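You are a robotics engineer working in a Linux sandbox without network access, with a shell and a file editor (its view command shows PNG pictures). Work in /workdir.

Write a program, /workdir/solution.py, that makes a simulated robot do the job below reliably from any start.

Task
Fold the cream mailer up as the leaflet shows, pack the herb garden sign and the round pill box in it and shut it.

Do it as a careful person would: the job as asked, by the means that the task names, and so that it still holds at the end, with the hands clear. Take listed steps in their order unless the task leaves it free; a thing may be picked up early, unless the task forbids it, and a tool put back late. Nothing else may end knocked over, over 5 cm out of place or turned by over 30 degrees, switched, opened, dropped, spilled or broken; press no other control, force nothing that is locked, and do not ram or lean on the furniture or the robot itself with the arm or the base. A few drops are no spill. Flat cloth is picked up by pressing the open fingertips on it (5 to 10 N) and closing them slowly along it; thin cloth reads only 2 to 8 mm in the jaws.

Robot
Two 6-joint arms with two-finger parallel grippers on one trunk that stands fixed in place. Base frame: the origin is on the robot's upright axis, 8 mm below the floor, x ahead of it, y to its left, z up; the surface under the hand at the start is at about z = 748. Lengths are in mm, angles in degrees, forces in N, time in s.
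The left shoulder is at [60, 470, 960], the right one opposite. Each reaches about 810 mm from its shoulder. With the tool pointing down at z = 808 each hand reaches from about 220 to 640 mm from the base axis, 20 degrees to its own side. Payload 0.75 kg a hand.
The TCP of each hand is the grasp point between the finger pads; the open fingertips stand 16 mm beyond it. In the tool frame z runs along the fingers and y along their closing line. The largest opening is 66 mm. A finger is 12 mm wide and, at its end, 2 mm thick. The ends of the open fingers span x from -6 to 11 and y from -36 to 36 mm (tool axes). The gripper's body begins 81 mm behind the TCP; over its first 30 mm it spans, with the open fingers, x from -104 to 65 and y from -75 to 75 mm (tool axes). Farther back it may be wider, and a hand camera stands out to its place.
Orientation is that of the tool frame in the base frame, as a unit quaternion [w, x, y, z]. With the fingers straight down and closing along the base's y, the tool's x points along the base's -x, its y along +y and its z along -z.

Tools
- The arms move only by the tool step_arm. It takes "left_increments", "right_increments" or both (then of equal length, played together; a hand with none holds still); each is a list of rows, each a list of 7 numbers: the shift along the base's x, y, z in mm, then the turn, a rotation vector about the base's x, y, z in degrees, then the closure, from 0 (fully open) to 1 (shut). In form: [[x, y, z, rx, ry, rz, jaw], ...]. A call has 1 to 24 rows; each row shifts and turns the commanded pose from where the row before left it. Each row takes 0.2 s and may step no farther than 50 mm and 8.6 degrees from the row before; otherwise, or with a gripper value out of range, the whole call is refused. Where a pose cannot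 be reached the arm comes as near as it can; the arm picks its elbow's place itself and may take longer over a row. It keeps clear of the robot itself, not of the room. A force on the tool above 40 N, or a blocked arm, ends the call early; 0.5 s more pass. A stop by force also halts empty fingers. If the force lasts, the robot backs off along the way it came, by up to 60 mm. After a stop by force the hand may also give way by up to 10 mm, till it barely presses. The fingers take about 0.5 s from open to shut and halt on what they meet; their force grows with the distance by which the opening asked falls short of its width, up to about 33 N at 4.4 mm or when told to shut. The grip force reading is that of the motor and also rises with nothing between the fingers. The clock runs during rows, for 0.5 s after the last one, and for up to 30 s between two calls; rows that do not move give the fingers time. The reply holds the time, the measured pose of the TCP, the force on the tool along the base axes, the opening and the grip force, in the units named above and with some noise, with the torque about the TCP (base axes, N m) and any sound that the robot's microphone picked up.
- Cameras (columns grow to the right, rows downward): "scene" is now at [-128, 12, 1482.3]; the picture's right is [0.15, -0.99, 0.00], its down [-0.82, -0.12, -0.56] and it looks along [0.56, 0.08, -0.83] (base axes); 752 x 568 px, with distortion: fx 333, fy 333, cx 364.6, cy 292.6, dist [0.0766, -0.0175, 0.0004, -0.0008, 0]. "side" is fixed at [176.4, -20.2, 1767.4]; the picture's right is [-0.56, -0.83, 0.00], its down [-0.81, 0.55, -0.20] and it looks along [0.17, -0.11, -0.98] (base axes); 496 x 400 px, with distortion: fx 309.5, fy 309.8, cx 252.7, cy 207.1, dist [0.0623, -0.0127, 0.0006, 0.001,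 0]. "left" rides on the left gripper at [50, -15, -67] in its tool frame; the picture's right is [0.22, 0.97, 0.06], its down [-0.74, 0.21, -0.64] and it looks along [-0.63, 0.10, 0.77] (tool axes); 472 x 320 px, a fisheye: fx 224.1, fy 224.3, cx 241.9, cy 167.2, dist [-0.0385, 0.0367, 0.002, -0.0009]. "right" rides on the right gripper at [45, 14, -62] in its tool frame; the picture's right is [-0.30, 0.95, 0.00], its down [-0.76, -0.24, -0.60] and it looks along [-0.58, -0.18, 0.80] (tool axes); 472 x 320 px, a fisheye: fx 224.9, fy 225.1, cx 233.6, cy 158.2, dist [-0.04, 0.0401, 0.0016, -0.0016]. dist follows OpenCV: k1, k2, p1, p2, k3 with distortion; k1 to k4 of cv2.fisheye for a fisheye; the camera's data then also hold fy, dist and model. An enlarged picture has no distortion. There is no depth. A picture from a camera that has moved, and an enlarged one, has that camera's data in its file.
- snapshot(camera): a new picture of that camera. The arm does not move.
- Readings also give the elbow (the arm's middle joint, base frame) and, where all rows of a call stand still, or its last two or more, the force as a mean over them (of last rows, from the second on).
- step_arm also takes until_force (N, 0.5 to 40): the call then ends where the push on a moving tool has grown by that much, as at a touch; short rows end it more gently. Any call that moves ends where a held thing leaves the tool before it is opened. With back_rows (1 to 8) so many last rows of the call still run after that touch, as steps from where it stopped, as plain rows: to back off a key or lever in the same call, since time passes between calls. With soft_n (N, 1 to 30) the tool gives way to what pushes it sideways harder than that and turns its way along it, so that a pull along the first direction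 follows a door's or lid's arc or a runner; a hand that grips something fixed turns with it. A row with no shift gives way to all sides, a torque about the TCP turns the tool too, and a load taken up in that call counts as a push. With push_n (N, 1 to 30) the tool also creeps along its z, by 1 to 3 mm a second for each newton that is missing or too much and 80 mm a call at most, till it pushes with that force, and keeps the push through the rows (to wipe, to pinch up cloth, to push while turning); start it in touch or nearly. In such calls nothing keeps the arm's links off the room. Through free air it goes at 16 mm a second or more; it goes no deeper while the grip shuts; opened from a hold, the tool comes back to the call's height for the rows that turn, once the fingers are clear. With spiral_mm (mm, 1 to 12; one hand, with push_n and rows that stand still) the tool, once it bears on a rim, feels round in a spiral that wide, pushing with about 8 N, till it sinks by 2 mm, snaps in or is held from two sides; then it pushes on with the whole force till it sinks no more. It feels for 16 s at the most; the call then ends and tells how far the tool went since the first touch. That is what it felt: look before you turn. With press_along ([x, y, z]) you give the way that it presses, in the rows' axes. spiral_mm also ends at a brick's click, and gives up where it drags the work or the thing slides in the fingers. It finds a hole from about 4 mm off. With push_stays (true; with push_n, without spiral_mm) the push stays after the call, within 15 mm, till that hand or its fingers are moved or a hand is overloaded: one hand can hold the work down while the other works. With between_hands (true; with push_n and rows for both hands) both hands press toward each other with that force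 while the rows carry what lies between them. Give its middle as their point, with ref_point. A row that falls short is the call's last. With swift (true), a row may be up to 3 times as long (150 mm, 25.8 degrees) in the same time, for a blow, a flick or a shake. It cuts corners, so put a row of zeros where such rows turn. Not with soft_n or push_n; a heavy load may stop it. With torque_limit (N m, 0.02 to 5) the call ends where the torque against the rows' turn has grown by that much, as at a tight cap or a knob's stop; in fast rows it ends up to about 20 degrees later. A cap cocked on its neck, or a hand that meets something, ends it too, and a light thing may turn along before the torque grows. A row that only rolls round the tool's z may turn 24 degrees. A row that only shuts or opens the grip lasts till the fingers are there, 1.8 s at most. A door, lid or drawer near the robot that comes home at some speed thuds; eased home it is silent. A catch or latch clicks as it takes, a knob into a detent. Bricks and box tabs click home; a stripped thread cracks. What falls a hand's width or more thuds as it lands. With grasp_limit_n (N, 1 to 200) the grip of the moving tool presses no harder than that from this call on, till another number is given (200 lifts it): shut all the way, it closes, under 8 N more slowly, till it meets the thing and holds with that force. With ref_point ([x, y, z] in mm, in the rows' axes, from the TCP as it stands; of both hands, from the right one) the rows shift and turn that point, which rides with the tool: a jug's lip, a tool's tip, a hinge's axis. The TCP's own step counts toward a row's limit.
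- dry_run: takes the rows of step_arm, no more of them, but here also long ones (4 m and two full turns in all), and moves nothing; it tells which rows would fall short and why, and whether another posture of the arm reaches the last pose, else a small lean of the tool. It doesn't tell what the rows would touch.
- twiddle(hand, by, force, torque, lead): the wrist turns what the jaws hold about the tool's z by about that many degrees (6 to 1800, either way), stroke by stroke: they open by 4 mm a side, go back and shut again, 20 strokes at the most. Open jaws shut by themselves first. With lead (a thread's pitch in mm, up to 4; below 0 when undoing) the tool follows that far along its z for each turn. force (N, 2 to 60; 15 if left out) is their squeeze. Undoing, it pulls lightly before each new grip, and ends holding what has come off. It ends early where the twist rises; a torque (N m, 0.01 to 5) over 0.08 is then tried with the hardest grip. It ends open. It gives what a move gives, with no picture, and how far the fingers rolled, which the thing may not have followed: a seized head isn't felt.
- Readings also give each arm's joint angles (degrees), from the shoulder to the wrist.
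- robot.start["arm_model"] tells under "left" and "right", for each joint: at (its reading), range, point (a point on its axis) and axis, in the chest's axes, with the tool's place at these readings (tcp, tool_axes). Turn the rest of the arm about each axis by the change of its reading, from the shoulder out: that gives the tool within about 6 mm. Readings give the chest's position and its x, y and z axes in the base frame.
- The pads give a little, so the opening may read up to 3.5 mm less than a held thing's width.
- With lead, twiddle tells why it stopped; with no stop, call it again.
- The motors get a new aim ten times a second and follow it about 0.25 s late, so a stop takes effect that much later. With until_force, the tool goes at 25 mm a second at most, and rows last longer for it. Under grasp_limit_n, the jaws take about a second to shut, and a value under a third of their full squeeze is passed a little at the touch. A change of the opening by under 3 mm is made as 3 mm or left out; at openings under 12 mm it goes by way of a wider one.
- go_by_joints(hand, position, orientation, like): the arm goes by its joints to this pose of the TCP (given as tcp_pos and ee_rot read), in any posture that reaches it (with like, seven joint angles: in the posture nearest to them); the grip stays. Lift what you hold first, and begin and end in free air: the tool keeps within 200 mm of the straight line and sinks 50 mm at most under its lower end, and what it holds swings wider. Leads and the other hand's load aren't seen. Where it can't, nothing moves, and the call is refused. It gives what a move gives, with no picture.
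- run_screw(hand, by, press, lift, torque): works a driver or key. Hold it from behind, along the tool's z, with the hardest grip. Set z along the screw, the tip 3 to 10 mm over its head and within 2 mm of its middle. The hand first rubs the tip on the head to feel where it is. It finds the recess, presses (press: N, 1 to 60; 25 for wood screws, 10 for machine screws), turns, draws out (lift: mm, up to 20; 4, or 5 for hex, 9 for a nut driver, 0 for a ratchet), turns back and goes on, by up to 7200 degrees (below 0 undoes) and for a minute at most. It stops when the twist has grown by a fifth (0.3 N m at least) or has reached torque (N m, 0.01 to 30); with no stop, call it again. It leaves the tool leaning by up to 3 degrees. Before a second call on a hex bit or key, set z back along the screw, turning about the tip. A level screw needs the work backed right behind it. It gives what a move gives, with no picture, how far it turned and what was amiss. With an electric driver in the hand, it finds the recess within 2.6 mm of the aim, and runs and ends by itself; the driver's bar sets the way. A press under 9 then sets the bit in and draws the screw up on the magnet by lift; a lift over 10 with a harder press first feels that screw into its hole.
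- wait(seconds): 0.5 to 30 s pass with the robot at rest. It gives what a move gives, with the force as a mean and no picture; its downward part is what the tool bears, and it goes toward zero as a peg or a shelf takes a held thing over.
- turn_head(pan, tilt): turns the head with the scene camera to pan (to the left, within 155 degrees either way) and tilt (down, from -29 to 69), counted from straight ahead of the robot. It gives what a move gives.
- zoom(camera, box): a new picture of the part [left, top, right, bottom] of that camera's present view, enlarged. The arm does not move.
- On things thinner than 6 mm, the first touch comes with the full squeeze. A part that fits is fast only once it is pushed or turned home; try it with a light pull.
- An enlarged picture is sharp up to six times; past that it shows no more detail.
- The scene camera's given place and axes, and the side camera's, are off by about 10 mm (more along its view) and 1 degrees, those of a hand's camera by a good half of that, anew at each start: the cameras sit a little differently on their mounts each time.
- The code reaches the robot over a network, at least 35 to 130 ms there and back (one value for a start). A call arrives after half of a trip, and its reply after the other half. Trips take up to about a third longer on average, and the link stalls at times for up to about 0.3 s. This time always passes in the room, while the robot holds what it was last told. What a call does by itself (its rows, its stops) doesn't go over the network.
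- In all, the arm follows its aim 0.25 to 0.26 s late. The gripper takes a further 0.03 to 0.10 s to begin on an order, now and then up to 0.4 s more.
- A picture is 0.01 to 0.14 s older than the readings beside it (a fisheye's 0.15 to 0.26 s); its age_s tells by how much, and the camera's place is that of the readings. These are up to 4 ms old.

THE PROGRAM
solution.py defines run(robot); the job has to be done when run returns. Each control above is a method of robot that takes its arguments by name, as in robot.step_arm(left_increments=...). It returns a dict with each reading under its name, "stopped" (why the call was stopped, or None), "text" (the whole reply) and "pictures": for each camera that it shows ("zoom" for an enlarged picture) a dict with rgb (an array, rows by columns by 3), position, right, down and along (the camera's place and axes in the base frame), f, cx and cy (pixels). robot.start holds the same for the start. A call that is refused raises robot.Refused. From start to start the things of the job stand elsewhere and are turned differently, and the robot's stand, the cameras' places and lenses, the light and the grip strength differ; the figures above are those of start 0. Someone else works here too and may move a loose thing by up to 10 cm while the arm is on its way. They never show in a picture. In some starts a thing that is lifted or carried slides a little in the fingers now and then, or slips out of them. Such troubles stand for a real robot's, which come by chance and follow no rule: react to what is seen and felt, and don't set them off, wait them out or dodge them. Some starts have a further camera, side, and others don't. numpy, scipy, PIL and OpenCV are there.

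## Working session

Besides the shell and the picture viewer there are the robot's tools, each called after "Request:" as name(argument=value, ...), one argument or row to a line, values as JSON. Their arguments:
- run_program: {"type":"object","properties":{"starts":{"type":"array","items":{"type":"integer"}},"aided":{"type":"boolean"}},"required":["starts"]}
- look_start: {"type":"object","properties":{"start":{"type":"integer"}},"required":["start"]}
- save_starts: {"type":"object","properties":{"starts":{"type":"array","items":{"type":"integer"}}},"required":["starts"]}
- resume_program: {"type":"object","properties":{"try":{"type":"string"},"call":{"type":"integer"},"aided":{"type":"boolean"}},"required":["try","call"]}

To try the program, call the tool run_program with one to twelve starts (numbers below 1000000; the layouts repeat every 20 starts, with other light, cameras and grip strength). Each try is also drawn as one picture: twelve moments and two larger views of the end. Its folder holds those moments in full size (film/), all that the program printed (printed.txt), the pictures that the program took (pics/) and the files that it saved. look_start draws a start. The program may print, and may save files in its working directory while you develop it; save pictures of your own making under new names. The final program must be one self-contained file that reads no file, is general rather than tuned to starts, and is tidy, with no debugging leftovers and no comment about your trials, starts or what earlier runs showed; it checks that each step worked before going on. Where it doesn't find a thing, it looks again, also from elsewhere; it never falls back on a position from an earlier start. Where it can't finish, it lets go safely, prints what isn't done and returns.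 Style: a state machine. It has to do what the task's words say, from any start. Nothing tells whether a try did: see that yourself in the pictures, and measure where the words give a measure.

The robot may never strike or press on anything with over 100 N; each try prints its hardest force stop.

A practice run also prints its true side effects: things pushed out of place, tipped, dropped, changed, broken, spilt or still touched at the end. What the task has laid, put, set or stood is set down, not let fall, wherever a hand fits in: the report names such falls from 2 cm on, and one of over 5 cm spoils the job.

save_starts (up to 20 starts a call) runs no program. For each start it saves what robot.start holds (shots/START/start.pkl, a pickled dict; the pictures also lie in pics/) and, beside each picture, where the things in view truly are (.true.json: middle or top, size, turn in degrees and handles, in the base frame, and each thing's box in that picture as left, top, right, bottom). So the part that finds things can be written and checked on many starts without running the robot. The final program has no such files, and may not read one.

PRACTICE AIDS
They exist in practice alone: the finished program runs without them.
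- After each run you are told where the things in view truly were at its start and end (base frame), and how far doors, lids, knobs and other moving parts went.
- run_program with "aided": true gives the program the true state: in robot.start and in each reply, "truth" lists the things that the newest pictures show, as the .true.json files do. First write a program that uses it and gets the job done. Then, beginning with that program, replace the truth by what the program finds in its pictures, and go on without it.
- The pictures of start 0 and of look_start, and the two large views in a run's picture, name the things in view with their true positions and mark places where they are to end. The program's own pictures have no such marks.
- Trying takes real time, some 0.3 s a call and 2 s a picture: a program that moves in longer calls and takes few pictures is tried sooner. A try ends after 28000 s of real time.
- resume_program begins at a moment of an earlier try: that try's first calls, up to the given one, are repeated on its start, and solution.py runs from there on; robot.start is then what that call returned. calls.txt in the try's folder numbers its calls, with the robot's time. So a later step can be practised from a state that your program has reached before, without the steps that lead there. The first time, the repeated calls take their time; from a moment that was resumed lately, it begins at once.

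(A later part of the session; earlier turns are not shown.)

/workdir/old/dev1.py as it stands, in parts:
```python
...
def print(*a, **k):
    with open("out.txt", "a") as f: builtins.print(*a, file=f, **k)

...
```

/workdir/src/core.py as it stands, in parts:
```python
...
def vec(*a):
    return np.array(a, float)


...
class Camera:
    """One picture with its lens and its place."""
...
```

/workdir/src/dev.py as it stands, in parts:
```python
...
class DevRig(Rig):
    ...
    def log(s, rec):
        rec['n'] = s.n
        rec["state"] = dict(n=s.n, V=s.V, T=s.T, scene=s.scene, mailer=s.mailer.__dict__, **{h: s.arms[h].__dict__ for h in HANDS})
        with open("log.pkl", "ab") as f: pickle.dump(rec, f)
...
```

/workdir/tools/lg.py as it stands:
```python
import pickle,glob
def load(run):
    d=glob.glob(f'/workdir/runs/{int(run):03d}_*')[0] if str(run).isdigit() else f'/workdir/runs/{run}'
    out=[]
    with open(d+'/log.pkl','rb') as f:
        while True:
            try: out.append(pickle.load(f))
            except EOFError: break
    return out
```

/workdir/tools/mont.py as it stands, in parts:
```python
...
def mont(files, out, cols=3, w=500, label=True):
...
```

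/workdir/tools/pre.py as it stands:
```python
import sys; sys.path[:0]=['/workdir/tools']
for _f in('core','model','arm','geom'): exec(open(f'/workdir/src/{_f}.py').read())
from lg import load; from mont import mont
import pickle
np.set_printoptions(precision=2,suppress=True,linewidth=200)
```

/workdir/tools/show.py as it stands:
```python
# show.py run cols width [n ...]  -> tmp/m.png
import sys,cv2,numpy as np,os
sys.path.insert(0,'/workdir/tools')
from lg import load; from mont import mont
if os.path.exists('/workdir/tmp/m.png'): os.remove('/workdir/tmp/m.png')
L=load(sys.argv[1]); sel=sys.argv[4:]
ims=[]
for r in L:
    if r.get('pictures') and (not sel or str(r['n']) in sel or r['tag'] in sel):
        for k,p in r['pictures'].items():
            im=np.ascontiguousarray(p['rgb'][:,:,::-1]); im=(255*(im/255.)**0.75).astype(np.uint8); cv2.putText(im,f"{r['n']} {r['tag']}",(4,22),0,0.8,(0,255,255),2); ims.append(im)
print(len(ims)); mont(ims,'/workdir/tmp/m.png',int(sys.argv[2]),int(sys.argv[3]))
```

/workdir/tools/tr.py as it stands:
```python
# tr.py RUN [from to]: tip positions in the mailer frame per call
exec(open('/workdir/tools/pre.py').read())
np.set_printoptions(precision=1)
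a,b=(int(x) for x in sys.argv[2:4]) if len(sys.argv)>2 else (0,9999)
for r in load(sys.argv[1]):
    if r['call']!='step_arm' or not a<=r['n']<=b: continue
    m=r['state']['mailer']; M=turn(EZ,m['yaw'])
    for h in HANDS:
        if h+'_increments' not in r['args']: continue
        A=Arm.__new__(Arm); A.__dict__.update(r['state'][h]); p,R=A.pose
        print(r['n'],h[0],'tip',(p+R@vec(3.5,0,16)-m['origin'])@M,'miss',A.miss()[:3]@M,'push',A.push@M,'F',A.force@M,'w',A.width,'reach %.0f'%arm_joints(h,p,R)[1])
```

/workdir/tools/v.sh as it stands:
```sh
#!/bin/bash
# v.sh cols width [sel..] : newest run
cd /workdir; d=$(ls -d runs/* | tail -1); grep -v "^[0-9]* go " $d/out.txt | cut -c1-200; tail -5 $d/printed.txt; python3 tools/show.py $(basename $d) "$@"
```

Request:
resume_program(
  try="runs/047_start6",
  call=247,
  aided=true,
)

```text
start 6: the program ran to its end; ended at 442 s after 12 calls; force stops 0; side effects: none; picture: runs/049_start6/film.png
truly, at the start (base frame, mm): cream mailer middle [364.0, 24.0, 747.0], turned -91.0 degrees; herb garden sign middle [541.0, -395.0, 753.0], turned -17.0 degrees; cream mailer inside top [368.0, 24.0, 748.0], turned -91.0 degrees; round pill box middle [308.0, 338.0, 753.0], turned 50.0 degrees; cream mailer left wall top middle [366.0, 177.0, 747.0], turned to 0.0 degrees (shut 90.0, open 0.0); cream mailer left outer wall middle [366.0, 143.0, 747.0], turned to -0.0 degrees (shut 90.0, open 0.0); cream mailer left inner wall middle [367.0, 210.0, 747.0], turned to 0.0 degrees (shut 90.0, open 0.0); cream mailer left back ear middle [449.0, 131.0, 747.0], turned to 0.0 degrees (shut 90.0, open 0.0); cream mailer left front ear middle [283.0, 134.0, 747.0], turned to -0.0 degrees (shut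 90.0, open 0.0); cream mailer left lid wing middle [533.0, 121.0, 747.0], turned to 0.0 degrees (shut 90.0, open 0.0); cream mailer back wall middle [449.0, 23.0, 747.0], turned to -0.0 degrees (shut 90.0, open 0.0); cream mailer front wall middle [280.0, 25.0, 747.0], turned to 0.0 degrees (shut 90.0, open 0.0); cream mailer lid middle [532.0, 21.0, 747.0], turned to -0.0 degrees (shut 90.0, open 0.0); cream mailer right front ear middle [279.0, -84.0, 747.0], turned to -0.0 degrees (shut 90.0, open 0.0); cream mailer right outer wall middle [362.0, -95.0, 747.0], turned to -0.0 degrees (shut 90.0, open 0.0); cream mailer right wall top middle [362.0, -129.0, 747.0], turned to 0.0 degrees (shut 90.0, open 0.0)
truly, at the end (base frame, mm): cream mailer middle [381.0, -27.0, 747.0], turned -89.0 degrees; herb garden sign middle [541.0, -395.0, 753.0], turned -17.0 degrees; cream mailer inside top [385.0, -27.0, 748.0], turned -89.0 degrees; round pill box middle [308.0, 338.0, 753.0], turned 50.0 degrees; cream mailer left wall top middle [379.0, 58.0, 808.0], turned to 81.5 degrees (shut 90.0, open 0.0); cream mailer right wall top middle [383.0, -112.0, 808.0], turned to 86.8 degrees (shut 90.0, open 0.0); cream mailer left outer wall middle [379.0, 62.0, 777.0], turned to 89.6 degrees (shut 90.0, open 0.0); cream mailer right outer wall middle [383.0, -115.0, 777.0], turned to 89.6 degrees (shut 90.0, open 0.0); cream mailer left inner wall middle [379.0, 55.0, 779.0], turned to 97.7 degrees (shut 90.0, open 0.0); cream mailer left lid wing middle [380.0, 50.0, 783.0], turned to 89.3 degrees (shut 90.0, open 0.0); cream mailer right inner wall middle [383.0, -108.0, 778.0], turned to 92.6 degrees (shut 90.0, open 0.0); cream mailer right lid wing middle [383.0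, -103.0, 783.0], turned to 92.1 degrees (shut 90.0, open 0.0); cream mailer lid middle [381.0, -27.0, 805.0], turned to 91.3 degrees (shut 90.0, open 0.0); cream mailer tuck flap middle [329.0, -28.0, 776.0], turned to 88.3 degrees (shut 90.0, open 0.0); cream mailer front wall middle [326.0, -28.0, 777.0], turned to 89.2 degrees (shut 90.0, open 0.0); cream mailer back wall middle [434.0, -26.0, 777.0], turned to 91.2 degrees (shut 90.0, open 0.0)
truly, parts that move: cream mailer left wall top turns from 90 (shut) to 0 (open) degrees: 0 at the start, 0 to 81.5 on the way, 81.5 at the end; cream mailer left outer wall turns from 90 (shut) to 0 (open) degrees: -0 at the start, -0 to 89.6 on the way, 89.6 at the end; cream mailer left inner wall turns from 90 (shut) to 0 (open) degrees: 0 at the start, 0 to 97.7 on the way, 97.7 at the end; cream mailer left back ear turns from 90 (shut) to 0 (open) degrees: 0 at the start, 0 to 0 on the way, 0 at the end; cream mailer left front ear turns from 90 (shut) to 0 (open) degrees: -0 at the start, -0 to 89.5 on the way, 89.5 at the end; cream mailer left lid wing turns from 90 (shut) to 0 (open) degrees: 0 at the start, 0 to 89.4 on the way, 89.3 at the end; cream mailer back wall turns from 90 (shut) to 0 (open) degrees: -0 at the start, -0 to 91.3 on the way, 91.2 at the end; cream mailer front wall turns from 90 (shut) to 0 (open) degrees: 0 at the start, 0 to 90.7 on the way, 89.2 at the end
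```

```bash
cd /workdir && tools/v.sh 3 560; python3 tools/tr.py 049_start6
```

```text
# 247 t=425 shut
   == 250 roof M [393.0, -27.0, 747.0] 2.0   Ltop=82 Louter=90 Linner=98 Lbear=90 Lfear=90 Lwing=89 back=91 front=91 lid=24 Rfear=90 Router=90 Rtop=87 Rinner=93 Rbear=90 Rwing=92 tuck=114 w 65.5 64.0
   == 252 entry M [394.0, -27.0, 747.0] 2.0   lid=54 tuck=116 w 65.5 63.4
    253 r miss [ 5.8 -3.  -1.8] F [1.1 2.8 3.2] w 63.4
   == 254 in M [395.0, -26.0, 747.0] 2.0   lid=66 tuck=113 w 65.5 63.4
   == 256 down M [381.0, -27.0, 747.0] 1.0   lid=91 tuck=88 w 65.5 65.8
   == 259 look M [381.0, -27.0, 747.0] 1.0    w 65.5 66.0
# 259 t=442 end
5
248 r tip [ 55.7 -10.7 182.5] miss [1.7 1.3 5.4] push [0. 0. 0.] F [4.6 1.9 0.7] w 62.5 reach 569
249 r tip [ 18.2 -12.8 120.8] miss [-0.  -0.7 -3.1] push [-0.8  0.  -4.9] F [ 1.6 -0.5  7.8] w 64.0 reach 533
251 r tip [ -5.3 -13.9  90.3] miss [ 3.5 -1.8 -2.7] push [ 2.  -0.  -4.5] F [2.3 1.9 2.6] w 63.4 reach 444
253 r tip [-11.6 -15.   76.7] miss [ 5.8 -3.  -1.8] push [ 3.  -0.  -3.9] F [1.2 2.8 3.2] w 63.4 reach 410
255 r tip [-37.3 -10.4  64.2] miss [-0.2 -0.4 -2.6] push [ 0.  0. -8.] F [-0.2  0.  11.1] w 65.8 reach 409
257 r tip [-38.7  -9.9 101.2] miss [-1.5  0.1 -5.5] push [0. 0. 0.] F [-1.3 -0.7 -2.2] w 66.0 reach 411
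258 r tip [  -8.7 -249.9  147.9] miss [ 1.3  0.1 -2.1] push [0. 0. 0.] F [ 2.7  1.4 -1.5] w 66.0 reach 384
```

View /workdir/tmp/m.png

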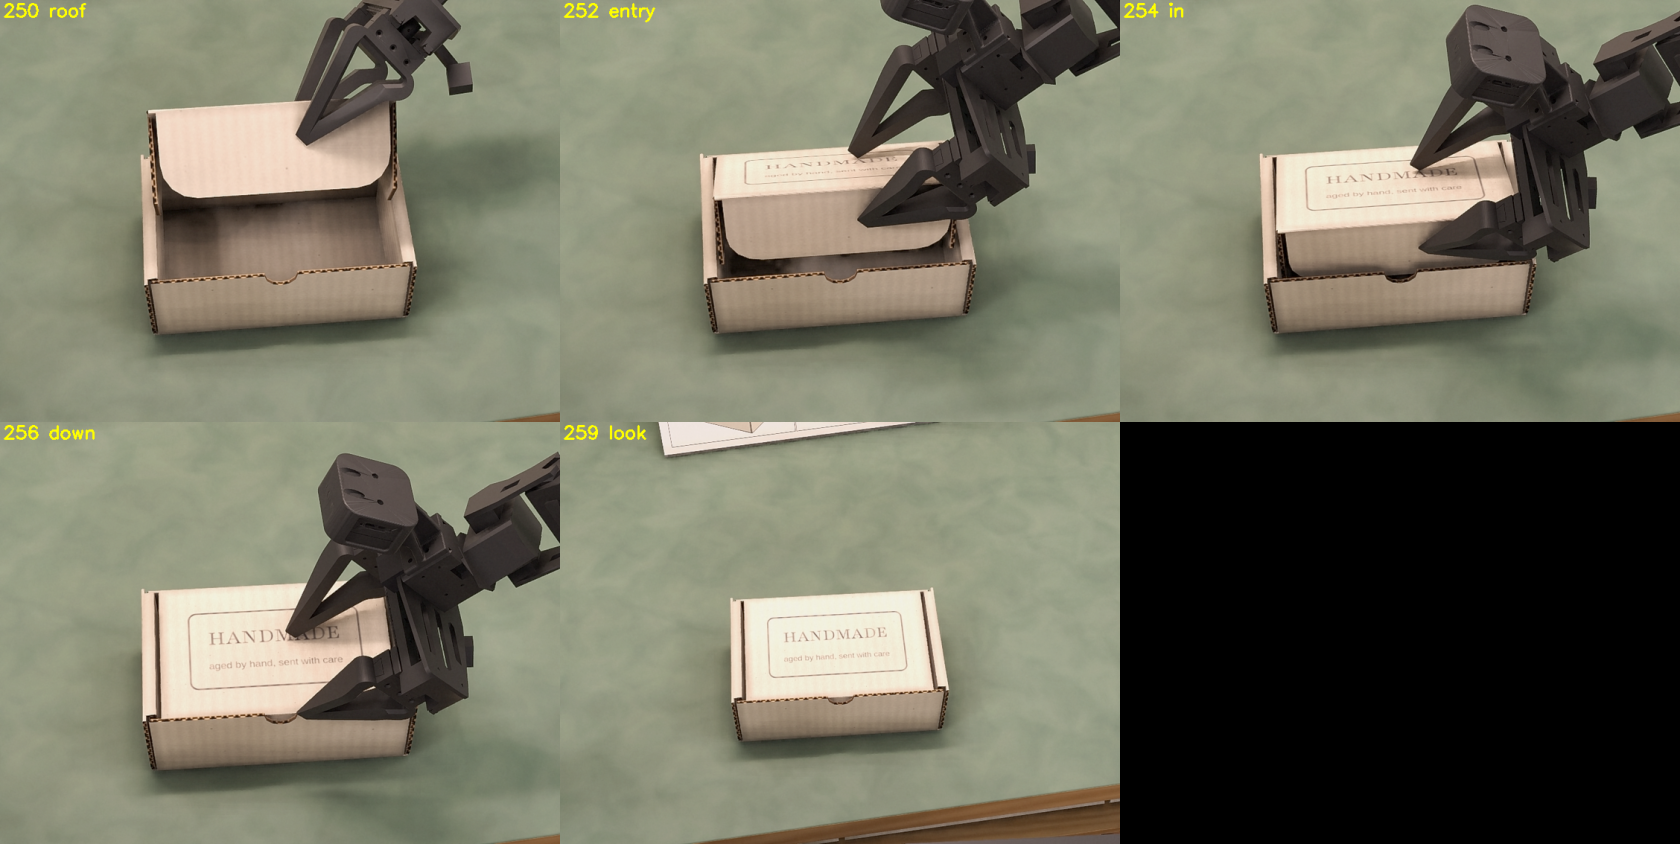

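```bash
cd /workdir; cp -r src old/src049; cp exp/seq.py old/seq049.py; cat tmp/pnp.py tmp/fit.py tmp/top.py
```

```text
import sys; sys.path[:0]=['/workdir/tools']
exec(open('/workdir/src/core.py').read()); exec(open('/workdir/src/model.py').read())
from lg import load; from mont import mont
import pickle
np.set_printoptions(precision=1,suppress=True,linewidth=200)
def match(cam,g,P,N,Rc,pc,rng,lo):
    uv=cam.lens((P-pc)@Rc); T=np.cross(EZ,N); t=cam.lens((P+T-pc)@Rc)-uv; n=cam.lens((P+N-pc)@Rc)-uv
    t/=np.linalg.norm(t,axis=1,keepdims=True); m=np.c_[t[:,1],-t[:,0]]; m*=np.sign((m*n).sum(1))[:,None]
    H,W=g.shape; ok=(uv[:,0]>4)&(uv[:,0]<W-5)&(uv[:,1]>4)&(uv[:,1]<H-5)
    s=np.arange(-rng-3,rng+3.1,0.5); q=uv[:,None]+m[:,None]*s[None,:,None]
    prof=ndimage.map_coordinates(g,[q[...,1],q[...,0]],order=1,mode='nearest')
    d=prof[:,:-4]-prof[:,4:]; s2=s[2:-2]
    k=np.argmax(d[:,4:-4],1)+4; i=np.arange(len(k))
    a,b,c=d[i,k-1],d[i,k],d[i,k+1]; off=s2[k]+0.25*np.clip((a-c)/(a-2*b+c-1e-9),-1,1)
    ok&=(b>25)&(prof[i,k+8]>lo)&(prof[i,k-3]>0.7*np.percentile(g,98))
    return ok,uv+m*off[:,None],m
def pnp(cam,C,M,Rc,pc):
    g=cv2.GaussianBlur(cam.rgb[:,:,0].astype(np.float32),(0,0),0.7)
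    P=C+RIM@M.T; N=RIM_NORMAL@M.T
    for rng,w in [(35,1),(25,1),(15,.5),(8,.1),(4,.02),(3,.02)]:
        ok,e,m=match(cam,g,P,N,Rc,pc,rng,35)
        def f(x): return np.r_[((cam.lens((P[ok]-pc-x[:3])@(from_rotvec(x[3:])@Rc))-e[ok])*m[ok]).sum(1),w*x[:3]*rng/3]
        r=least_squares(f,np.zeros(6),loss='cauchy',f_scale=rng/6); pc=pc+r.x[:3]; Rc=from_rotvec(r.x[3:])@Rc
    return Rc,pc,(abs(r.fun[:-3])<1).sum(),np.median(abs(r.fun[:-3]))
if __name__=='__main__':
  out={}
  for run in ['005_start6','005_start16','005_start3']:
    L=load(run); T={t['name']:t for r in L for t in r.get('truth') or []}
    # precise pose from all pivots
    nm={'left inner wall':(0,186.1),'right inner wall':(0,-186.1),'left wall top':(0,152.7),'right wall top':(0,-152.7),'left outer wall':(0,119),'right outer wall':(0,-119),'back wall':(84.6,0),'front wall':(-84.4,0),'lid':(167.6,0),'left lid wing':(167.7,99.5),'right lid wing':(167.7,-99.5),'left back ear':(83,108.7),'right back ear':(83,-108.7),'left front ear':(-83,108.7),'right front ear':(-83,-108.7)}
    A=np.array([v for k,v in nm.items() if 'cream mailer '+k in T]); B=np.array([T['cream mailer '+k]['centre'][:2] for k in nm if 'cream mailer '+k in T])
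    x=least_squares(lambda x:(A@turn(EZ,x[2])[:2,:2].T+x[:2]-B).ravel(),[300,0,0]).x
    m=T['cream mailer']; C=vec(x[0],x[1],(m['foot_top_z'][0]+m['foot_top_z'][1]+m['centre'][2])/3-1.4); M=turn(EZ,x[2]); print(run,C,x[2])
    D=[]; last={}
    for r in L:
        if not r.get('pictures'): continue
        k=list(r['pictures'])[0]; cam=Camera(r['pictures'][k])
        best=None
        for dR in [np.eye(3)]+([last[k]] if k in last else []):
            o=pnp(cam,C,M,cam.R@dR,cam.p)
            if best is None or o[2]>best[2]: best=o
        Rc,pc,n,res=best
        if n>120: last[k]=cam.R.T@Rc
        if k=='zoom': print('scene',pc-cam.p,rotvec(Rc@cam.R.T),n,res); continue
        rd=r['reading']; D.append(dict(h=k,n=r['n'],tag=r['tag'],Rc=Rc,pc=pc,R0=cam.R,p0=cam.p,inl=n,res=res,p=np.array(rd[k+'_tcp_pos']),R=from_quat(rd[k+'_ee_rot']),q=np.array(rd[k+'_joint angles']),F=np.array(rd[k+'_contact_force']),T=np.array(rd[k+'_wrist_torque']),cmd=r['cmd'][k]))
        d=D[-1]
        if run.endswith('t6') and k=='left':
            dR=Rc@cam.R.T; pt=pc+dR@(d['p']-cam.p)
            print(k[0],r['n'],r['tag'],n,round(res,2),'true-read',pt-d['p'],rotvec(dR),'read-cmd',d['p']-d['cmd'][0])
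    out[run]=D
  pickle.dump(out,open('/workdir/tmp/cal.pkl','wb'))
exec(open('/workdir/src/core.py').read())
import pickle
np.set_printoptions(precision=2,suppress=True,linewidth=200)
out=pickle.load(open('tmp/cal.pkl','rb'))
def jac(h,p,R):
    q,_=arm_joints(h,p,R); S=vec(60,470*SIDE[h],960); W=turn(EZ,q[0]); y=W@EY
    el=S+W@turn(EY,q[1]+UPPER_BEND)@EZ*UPPER_ARM; F=W@turn(EY,q[1]+q[2]); w=p-R[:,2]*WRIST_TO_TCP
    ax=np.array([EZ,y,y,F[:,2],F@turn(EZ,q[3])@EY,R[:,2]]); pt=np.array([S,S,el,w,w,w])
    return np.vstack([np.cross(ax,p-pt).T*np.pi/180,ax.T]),ax,pt,q
if __name__=='__main__':
 for run,DD in out.items():
  for h in HANDS:
    D=[d for d in DD if d['h']==h and d['inl']>130 and d['res']<0.3]
    for d in D:
        d['J'],ax,pt,d['qq']=jac(h,d['p'],d['R'])
        coms=[((pt[1]+pt[2])/2,0.9,1),((pt[2]+pt[3])/2,0.75,2),(d['p']-d['R'][:,2]*105-d['R'][:,0]*12,0.75,5)]
        d['tg']=np.array([sum(np.cross(c-pt[j],-EZ*9.81*m)@ax[j] for c,m,k in coms if j<=k) for j in range(6)])/1000
        d['tf']=d['J'][:3].T@d['F']*180/np.pi/1000+d['J'][3:].T@d['T']
    for name,use in [('mount+q',range(12)),('+base',range(15)),('+grav',range(21)),('+sgn',range(27)),('+fric',range(33)),('q+sgn',[*range(12),*range(21,27)]),('q+base+sgn',[*range(15),*range(21,27)])]:
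        use=list(use)
        def f(u):
            x=np.zeros(33); x[use]=u; o=[]
            for d in D:
                e=d['J']@(x[6:12]+x[15:21]*d['tg']+x[21:27]*np.tanh(d['tg']/0.03)+x[27:33]*d['tf']); dR=from_rotvec(e[3:]); R=dR@d['R']; p=d['p']+e[:3]+x[12:15]
                # tool pose from camera
                Rm=from_rotvec(x[3:6])@d['R'].T@d['R0']; pm=d['R'].T@(d['p0']-d['p'])+x[:3]
                Rt=d['Rc']@Rm.T; pt=d['pc']-Rt@pm
                o.append(np.r_[pt-p,3*rotvec(Rt@R.T)])
            return np.r_[np.ravel(o),x[:3]/8,x[3:6]/1,x[6:12]/5,x[12:15]/20,x[15:]/2]
        r=least_squares(f,np.zeros(len(use)),loss='soft_l1'); e=r.fun[:-33].reshape(-1,6)
        print(run[4:],h[0],len(D),name,'rms',np.sqrt((e**2).mean(0))/[1,1,1,3,3,3],r.x if name in('+fric','mount+q') else '')
exec(open('/workdir/tools/pre.py').read())
import json,glob
ims=[]
for s in range(20):
    st=pickle.load(open(f'/workdir/shots/{s}/start.pkl','rb'))
    c=Camera(st['pictures']['scene'])
    xs=np.arange(850,50,-2.5); ys=np.arange(550,-550,-2.5)
    X,Y=np.meshgrid(xs,ys,indexing='ij')
    uv=c.project(np.c_[X.ravel(),Y.ravel(),np.full(X.size,742)]).reshape(*X.shape,2).astype(np.float32)
    im=cv2.remap(c.rgb[:,:,::-1],uv[...,0],uv[...,1],cv2.INTER_LINEAR)
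    im=(255*(im/255.)**.7).astype(np.uint8)
    cv2.drawMarker(im,(220,int((850-395)/2.5)),(0,0,255),0,12,1)
    cv2.putText(im,str(s),(4,24),0,.8,(0,255,255),2); ims.append(im)
mont(ims,'/workdir/tmp/m.png',4,440)
```

```bash
cd /workdir && sed -i "s#,4,440)#,5,400)#" tmp/top.py && python3 tmp/top.py; ls shots/6 shots/6/pics; python3 -c "
import json;print(json.dumps([t for t in json.load(open('/workdir/shots/6/pics/000_scene.true.json')) if 'mailer ' not in t['name']])[:1800])"
```

```text
shots/6:
pics
start.pkl

shots/6/pics:
000_left.json
000_left.png
000_left.true.json
000_right.json
000_right.png
000_right.true.json
000_scene.json
000_scene.png
000_scene.true.json
000_side.json
000_side.png
000_side.true.jsonTraceback (most recent call last):
  File "<string>", line 2, in <module>
    import json;print(json.dumps([t for t in json.load(open('/workdir/shots/6/pics/000_scene.true.json')) if 'mailer ' not in t['name']])[:1800])
                                                                                                                              ~^^^^^^^^
TypeError: string indices must be integers, not 'str'
```

View /workdir/tmp/m.png

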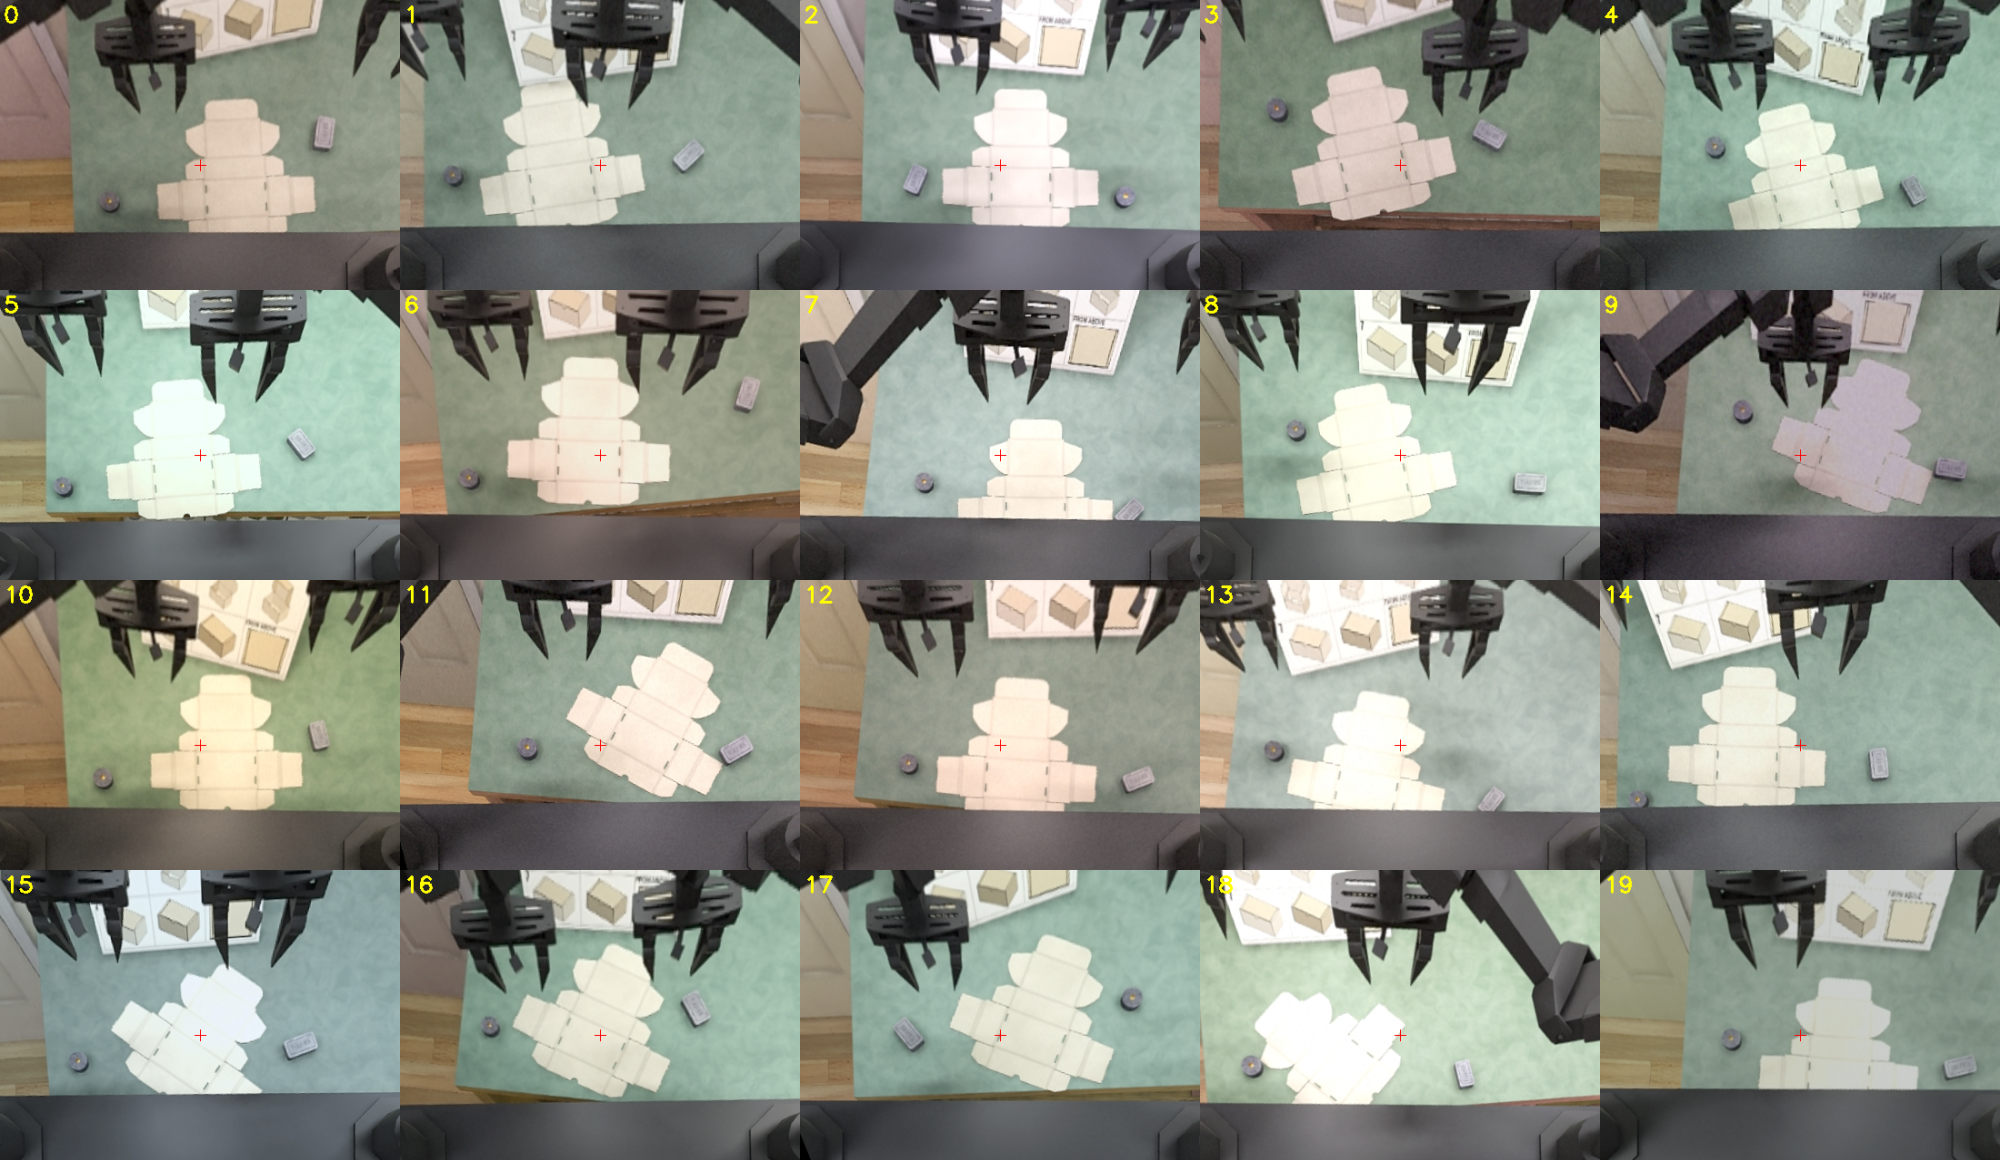

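Request:
save_starts(
  starts=[26,46,1006,27,38,58,33,34,23,31,21,29],
)

```text
shots/26: start.pkl, pics/000_scene.true.json, pics/000_right.true.json, pics/000_left.true.json, pics/000_side.true.json
shots/46: start.pkl, pics/000_scene.true.json, pics/000_right.true.json, pics/000_left.true.json, pics/000_side.true.json
shots/1006: start.pkl, pics/000_scene.true.json, pics/000_right.true.json, pics/000_left.true.json, pics/000_side.true.json
shots/27: start.pkl, pics/000_scene.true.json, pics/000_right.true.json, pics/000_left.true.json, pics/000_side.true.json
shots/38: start.pkl, pics/000_scene.true.json, pics/000_right.true.json, pics/000_left.true.json, pics/000_side.true.json
shots/58: start.pkl, pics/000_scene.true.json, pics/000_right.true.json, pics/000_left.true.json, pics/000_side.true.json
shots/33: start.pkl, pics/000_scene.true.json, pics/000_right.true.json, pics/000_left.true.json, pics/000_side.true.json
shots/34: start.pkl, pics/000_scene.true.json, pics/000_right.true.json, pics/000_left.true.json, pics/000_side.true.json
shots/23: start.pkl, pics/000_scene.true.json, pics/000_right.true.json, pics/000_left.true.json, pics/000_side.true.json
shots/31: start.pkl, pics/000_scene.true.json, pics/000_right.true.json, pics/000_left.true.json, pics/000_side.true.json
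shots/21: start.pkl, pics/000_scene.true.json, pics/000_right.true.json, pics/000_left.true.json, pics/000_side.true.json
shots/29: start.pkl, pics/000_scene.true.json, pics/000_right.true.json, pics/000_left.true.json, pics/000_side.true.json
```

```bash
cd /workdir && cat > tmp/lay.py <<'E'
import json,glob,sys
for s in [6,26,46,1006,7,27,18,38,58,13,33,14,34,3,23,11,31,1,21,9,29]:
    T={}
    for f in sorted(glob.glob(f'/workdir/shots/{s}/pics/*.true.json')):
        j=json.load(open(f)); 
        for t in (j['things'] if 'things' in j else list(j.values())[0]): T[t['name']]=t
    g=lambda n,k: T.get(n,{}).get(k)
    print(s,*[(g(n,'centre'),g(n,'yaw'),g(n,'size')) for n in ('cream mailer','herb garden sign','round pill box')],g('cream mailer lid','size'),[n for n in T if not n.startswith(('cream','herb','round'))], len(glob.glob(f'/workdir/shots/{s}/pics/*side.png')))
E
python3 tmp/lay.py | sed 's/\.0//g; s/, /,/g'
```

```text
6 ([364,24,747],-91,[176,108,3]) ([541,-395,753],-17,[79,46,17]) ([308,338,753],50,[49,49,16]) None [] 1
26 ([364,24,747],-91,[176,108,3]) ([541,-395,753],-17,[79,46,17]) ([308,338,753],50,[49,49,16]) None [] 1
46 ([364,24,747],-91,[176,108,3]) ([541,-395,753],-17,[79,46,17]) ([308,338,753],50,[49,49,16]) None [] 1
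1006 ([364,24,747],-91,[176,108,3]) ([541,-395,753],-17,[79,46,17]) ([308,338,753],50,[49,49,16]) None [] 1
7 ([231,-102,739],-90,[176,108,3]) ([241,-360,745],136,[78,45,16]) ([318,206,746],26,[50,50,16]) None [] 1
27 ([231,-102,739],-90,[176,108,3]) ([241,-360,745],136,[78,45,16]) ([318,206,746],26,[50,50,16]) None [] 1
18 ([324,131,735],-40,[176,108,3]) ([312,-209,742],13,[74,43,17]) ([326,382,742],-167,[55,55,18]) None [] 1
38 ([323,131,735],-40,[176,108,3]) ([312,-209,742],13,[74,43,17]) ([326,383,742],-167,[55,55,18]) None [] 1
58 ([324,131,735],-40,[176,108,3]) ([312,-209,742],13,[74,43,17]) ([326,382,742],-167,[55,55,18]) None [] 1
13 ([275,88,733],-101,[176,108,3]) ([244,-260,739],-37,[75,43,16]) ([378,342,740],65,[50,50,17]) None [] 1
33 ([275,88,733],-101,[176,108,3]) ([244,-260,739],-37,[75,43,16]) ([378,342,740],65,[50,50,17]) None [] 1
14 ([339,142,734],-93,[176,108,3]) ([334,-219,740],-175,[81,47,15]) ([245,439,741],33,[49,49,16]) None [] 1
34 ([339,143,734],-93,[176,108,3]) ([334,-219,740],-175,[81,47,15]) ([245,440,741],33,[49,49,16]) None [] 1
3 ([374,68,744],-78,[176,108,3]) ([464,-240,751],-119,[82,47,17]) ([532,322,751],115,[52,52,18]) None [] 1
23 ([374,68,744],-78,[176,108,3]) ([464,-240,751],-119,[82,47,17]) ([531,322,751],115,[52,52,18]) None [] 1
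11 ([382,-139,750],-119,[176,108,3]) ([352,-384,756],-61,[82,47,15]) ([359,175,758],-25,[51,51,19]) None [] 1
31 ([382,-139,750],-119,[176,108,3]) ([352,-384,756],-61,[82,47,15]) ([359,175,758],-25,[51,51,19]) None [] 1
1 ([327,98,747],-82,[176,108,3]) ([393,-237,754],133,[78,45,15]) ([349,385,754],-35,[48,48,17]) None [] 1
21 ([327,98,747],-82,[176,108,3]) ([393,-237,754],133,[78,45,15]) ([349,385,754],-35,[48,48,17]) None [] 1
9 ([368,-142,751],-110,[176,108,3]) ([341,-405,758],-99,[80,46,16]) ([490,153,759],-146,[52,52,17]) None [] 1
29 ([368,-142,751],-110,[176,108,3]) ([341,-405,758],-99,[80,46,16]) ([490,153,759],-146,[52,52,17]) None [] 1
```

```bash
cd /workdir && cat > tmp/feat.py <<'E'
exec(open('/workdir/tools/pre.py').read())
ims=[]
for run,n in (('038_start6',107),('044_start6',185),('047_start6',247)):
    r=[r for r in load(run) if r['n']==n and r.get('pictures')][0]; p=r['pictures']['zoom']; c=Camera(p)
    if not ims: print({k:v for k,v in p.items() if k!='rgb'},c.rgb.shape)
    s=c.f[0]/np.linalg.norm(c.p-vec(390,-20,790))
    L=np.log(cv2.GaussianBlur(c.rgb.astype(np.float32),(0,0),0.8)+10); R,G,B=L.transpose(2,0,1)
    warm=R-0.75*G; warm-=np.median(warm)
    k=cv2.getStructuringElement(cv2.MORPH_ELLIPSE,(int(6*s)|1,)*2)
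    cut=cv2.GaussianBlur(cv2.morphologyEx(B,cv2.MORPH_BLACKHAT,k),(0,0),1.0*s)
    g=lambda a:cv2.cvtColor(np.uint8(np.clip(a,0,1)*255),cv2.COLOR_GRAY2BGR)
    ims+=[c.rgb[:,:,::-1].copy(),g(warm*1.6+.3),g(cut/0.3)]
mont(ims,'/workdir/tmp/m.png',3,560)
E
python3 tmp/feat.py
```

```text
Traceback (most recent call last):
  File "/workdir/tmp/feat.py", line 4, in <module>
    r=[r for r in load(run) if r['n']==n and r.get('pictures')][0]; p=r['pictures']['zoom']; c=Camera(p)
      ~~~~~~~~~~~~~~~~~~~~~~~~~~~~~~~~~~~~~~~~~~~~~~~~~~~~~~~~~^^^
IndexError: list index out of range
```

View /workdir/tmp/m.png

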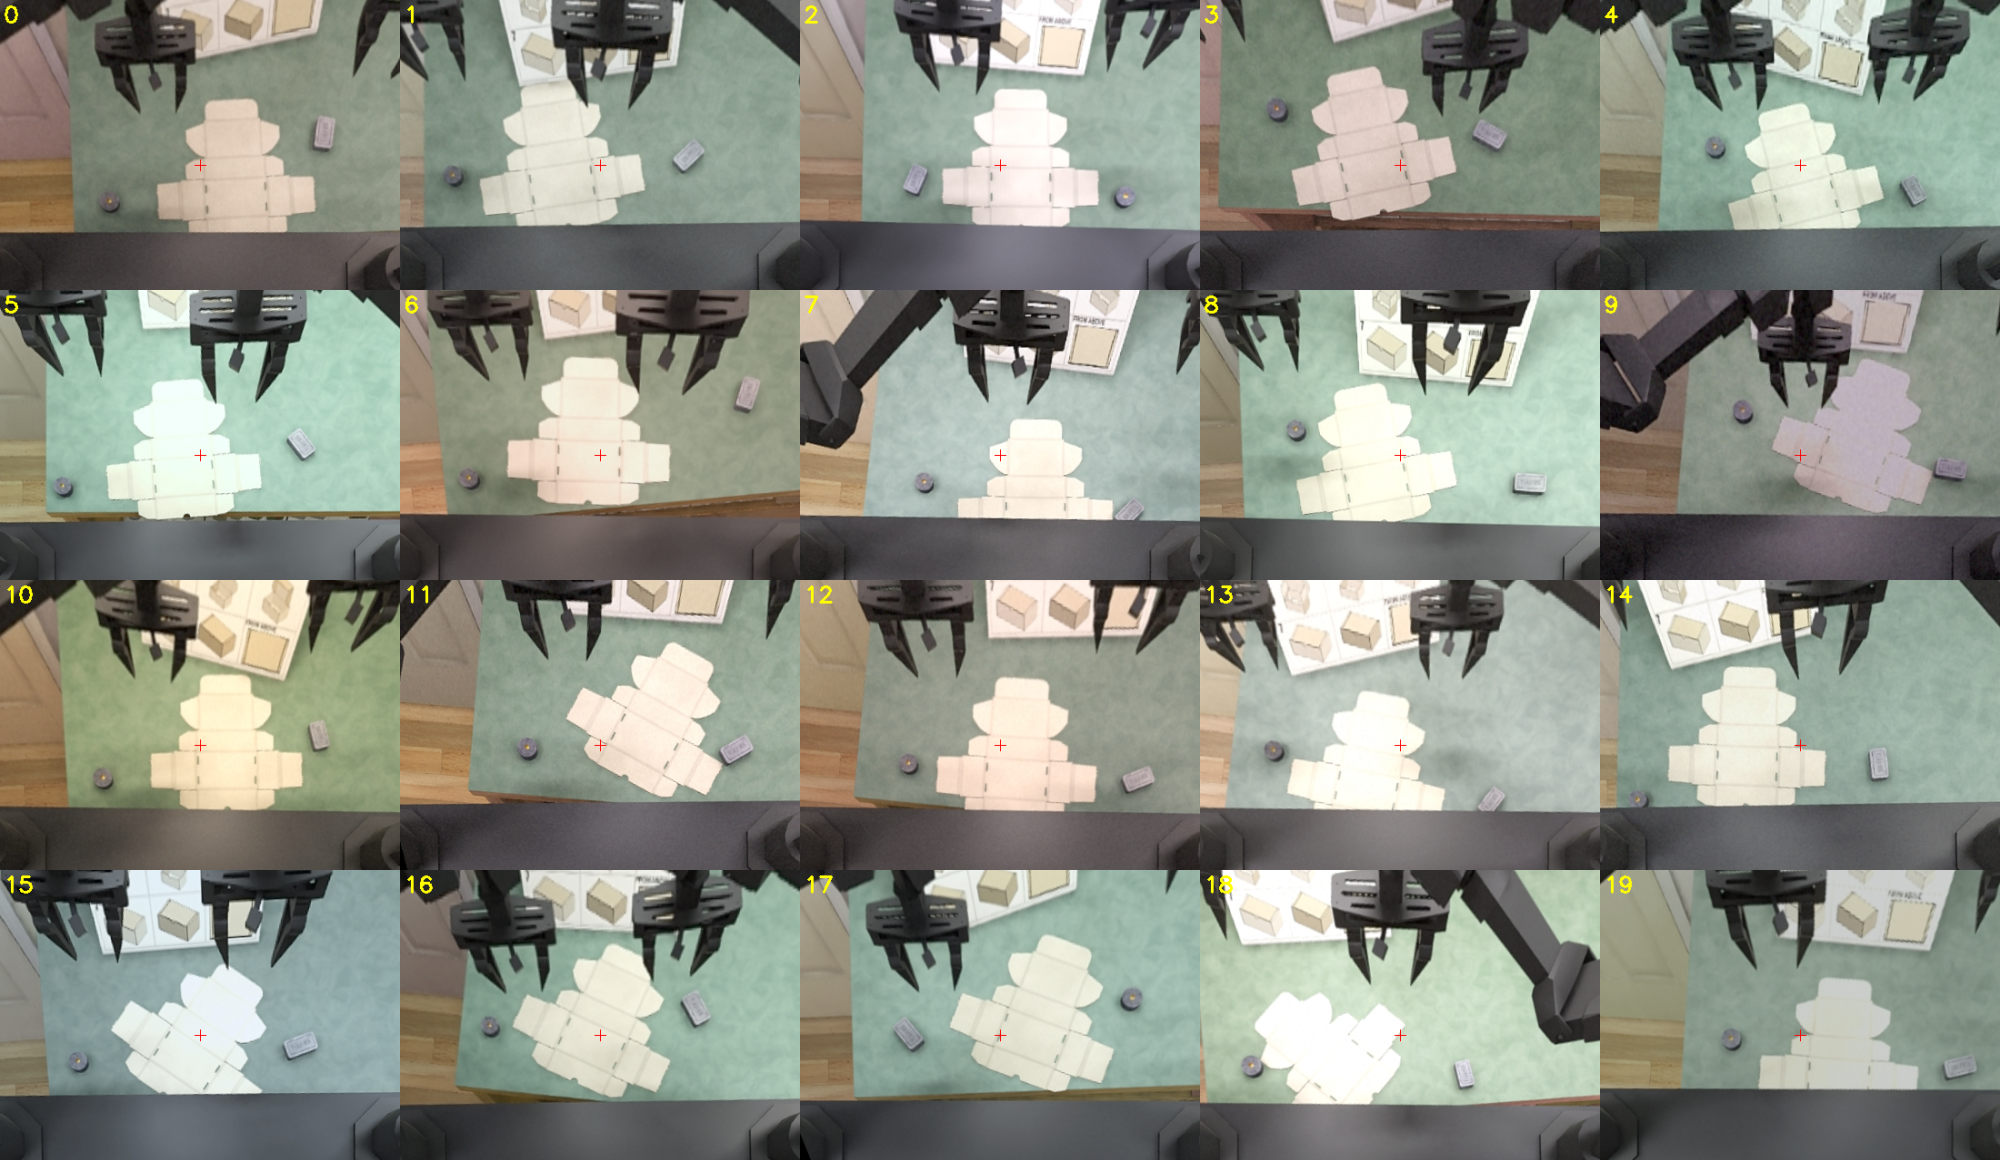

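```bash
cd /workdir && rm tmp/m.png; sed -i "s/if r\['n'\]==n and r.get('pictures')\]\[0\]/if r['n']<=n and r.get('pictures')][-1]/; s/('038_start6',107)/('040_start6',127)/" tmp/feat.py && python3 tmp/feat.py
```

```text
{'position': array([-128.9,   -4.8, 1480.5]), 'right': array([-0.06, -1.  ,  0.  ]), 'down': array([-0.84,  0.05, -0.55]), 'along': array([ 0.54, -0.03, -0.84]), 'f': 1302.7, 'cx': 396.8, 'cy': 401.3, 'age_s': 0.034} (567, 752, 3)
```

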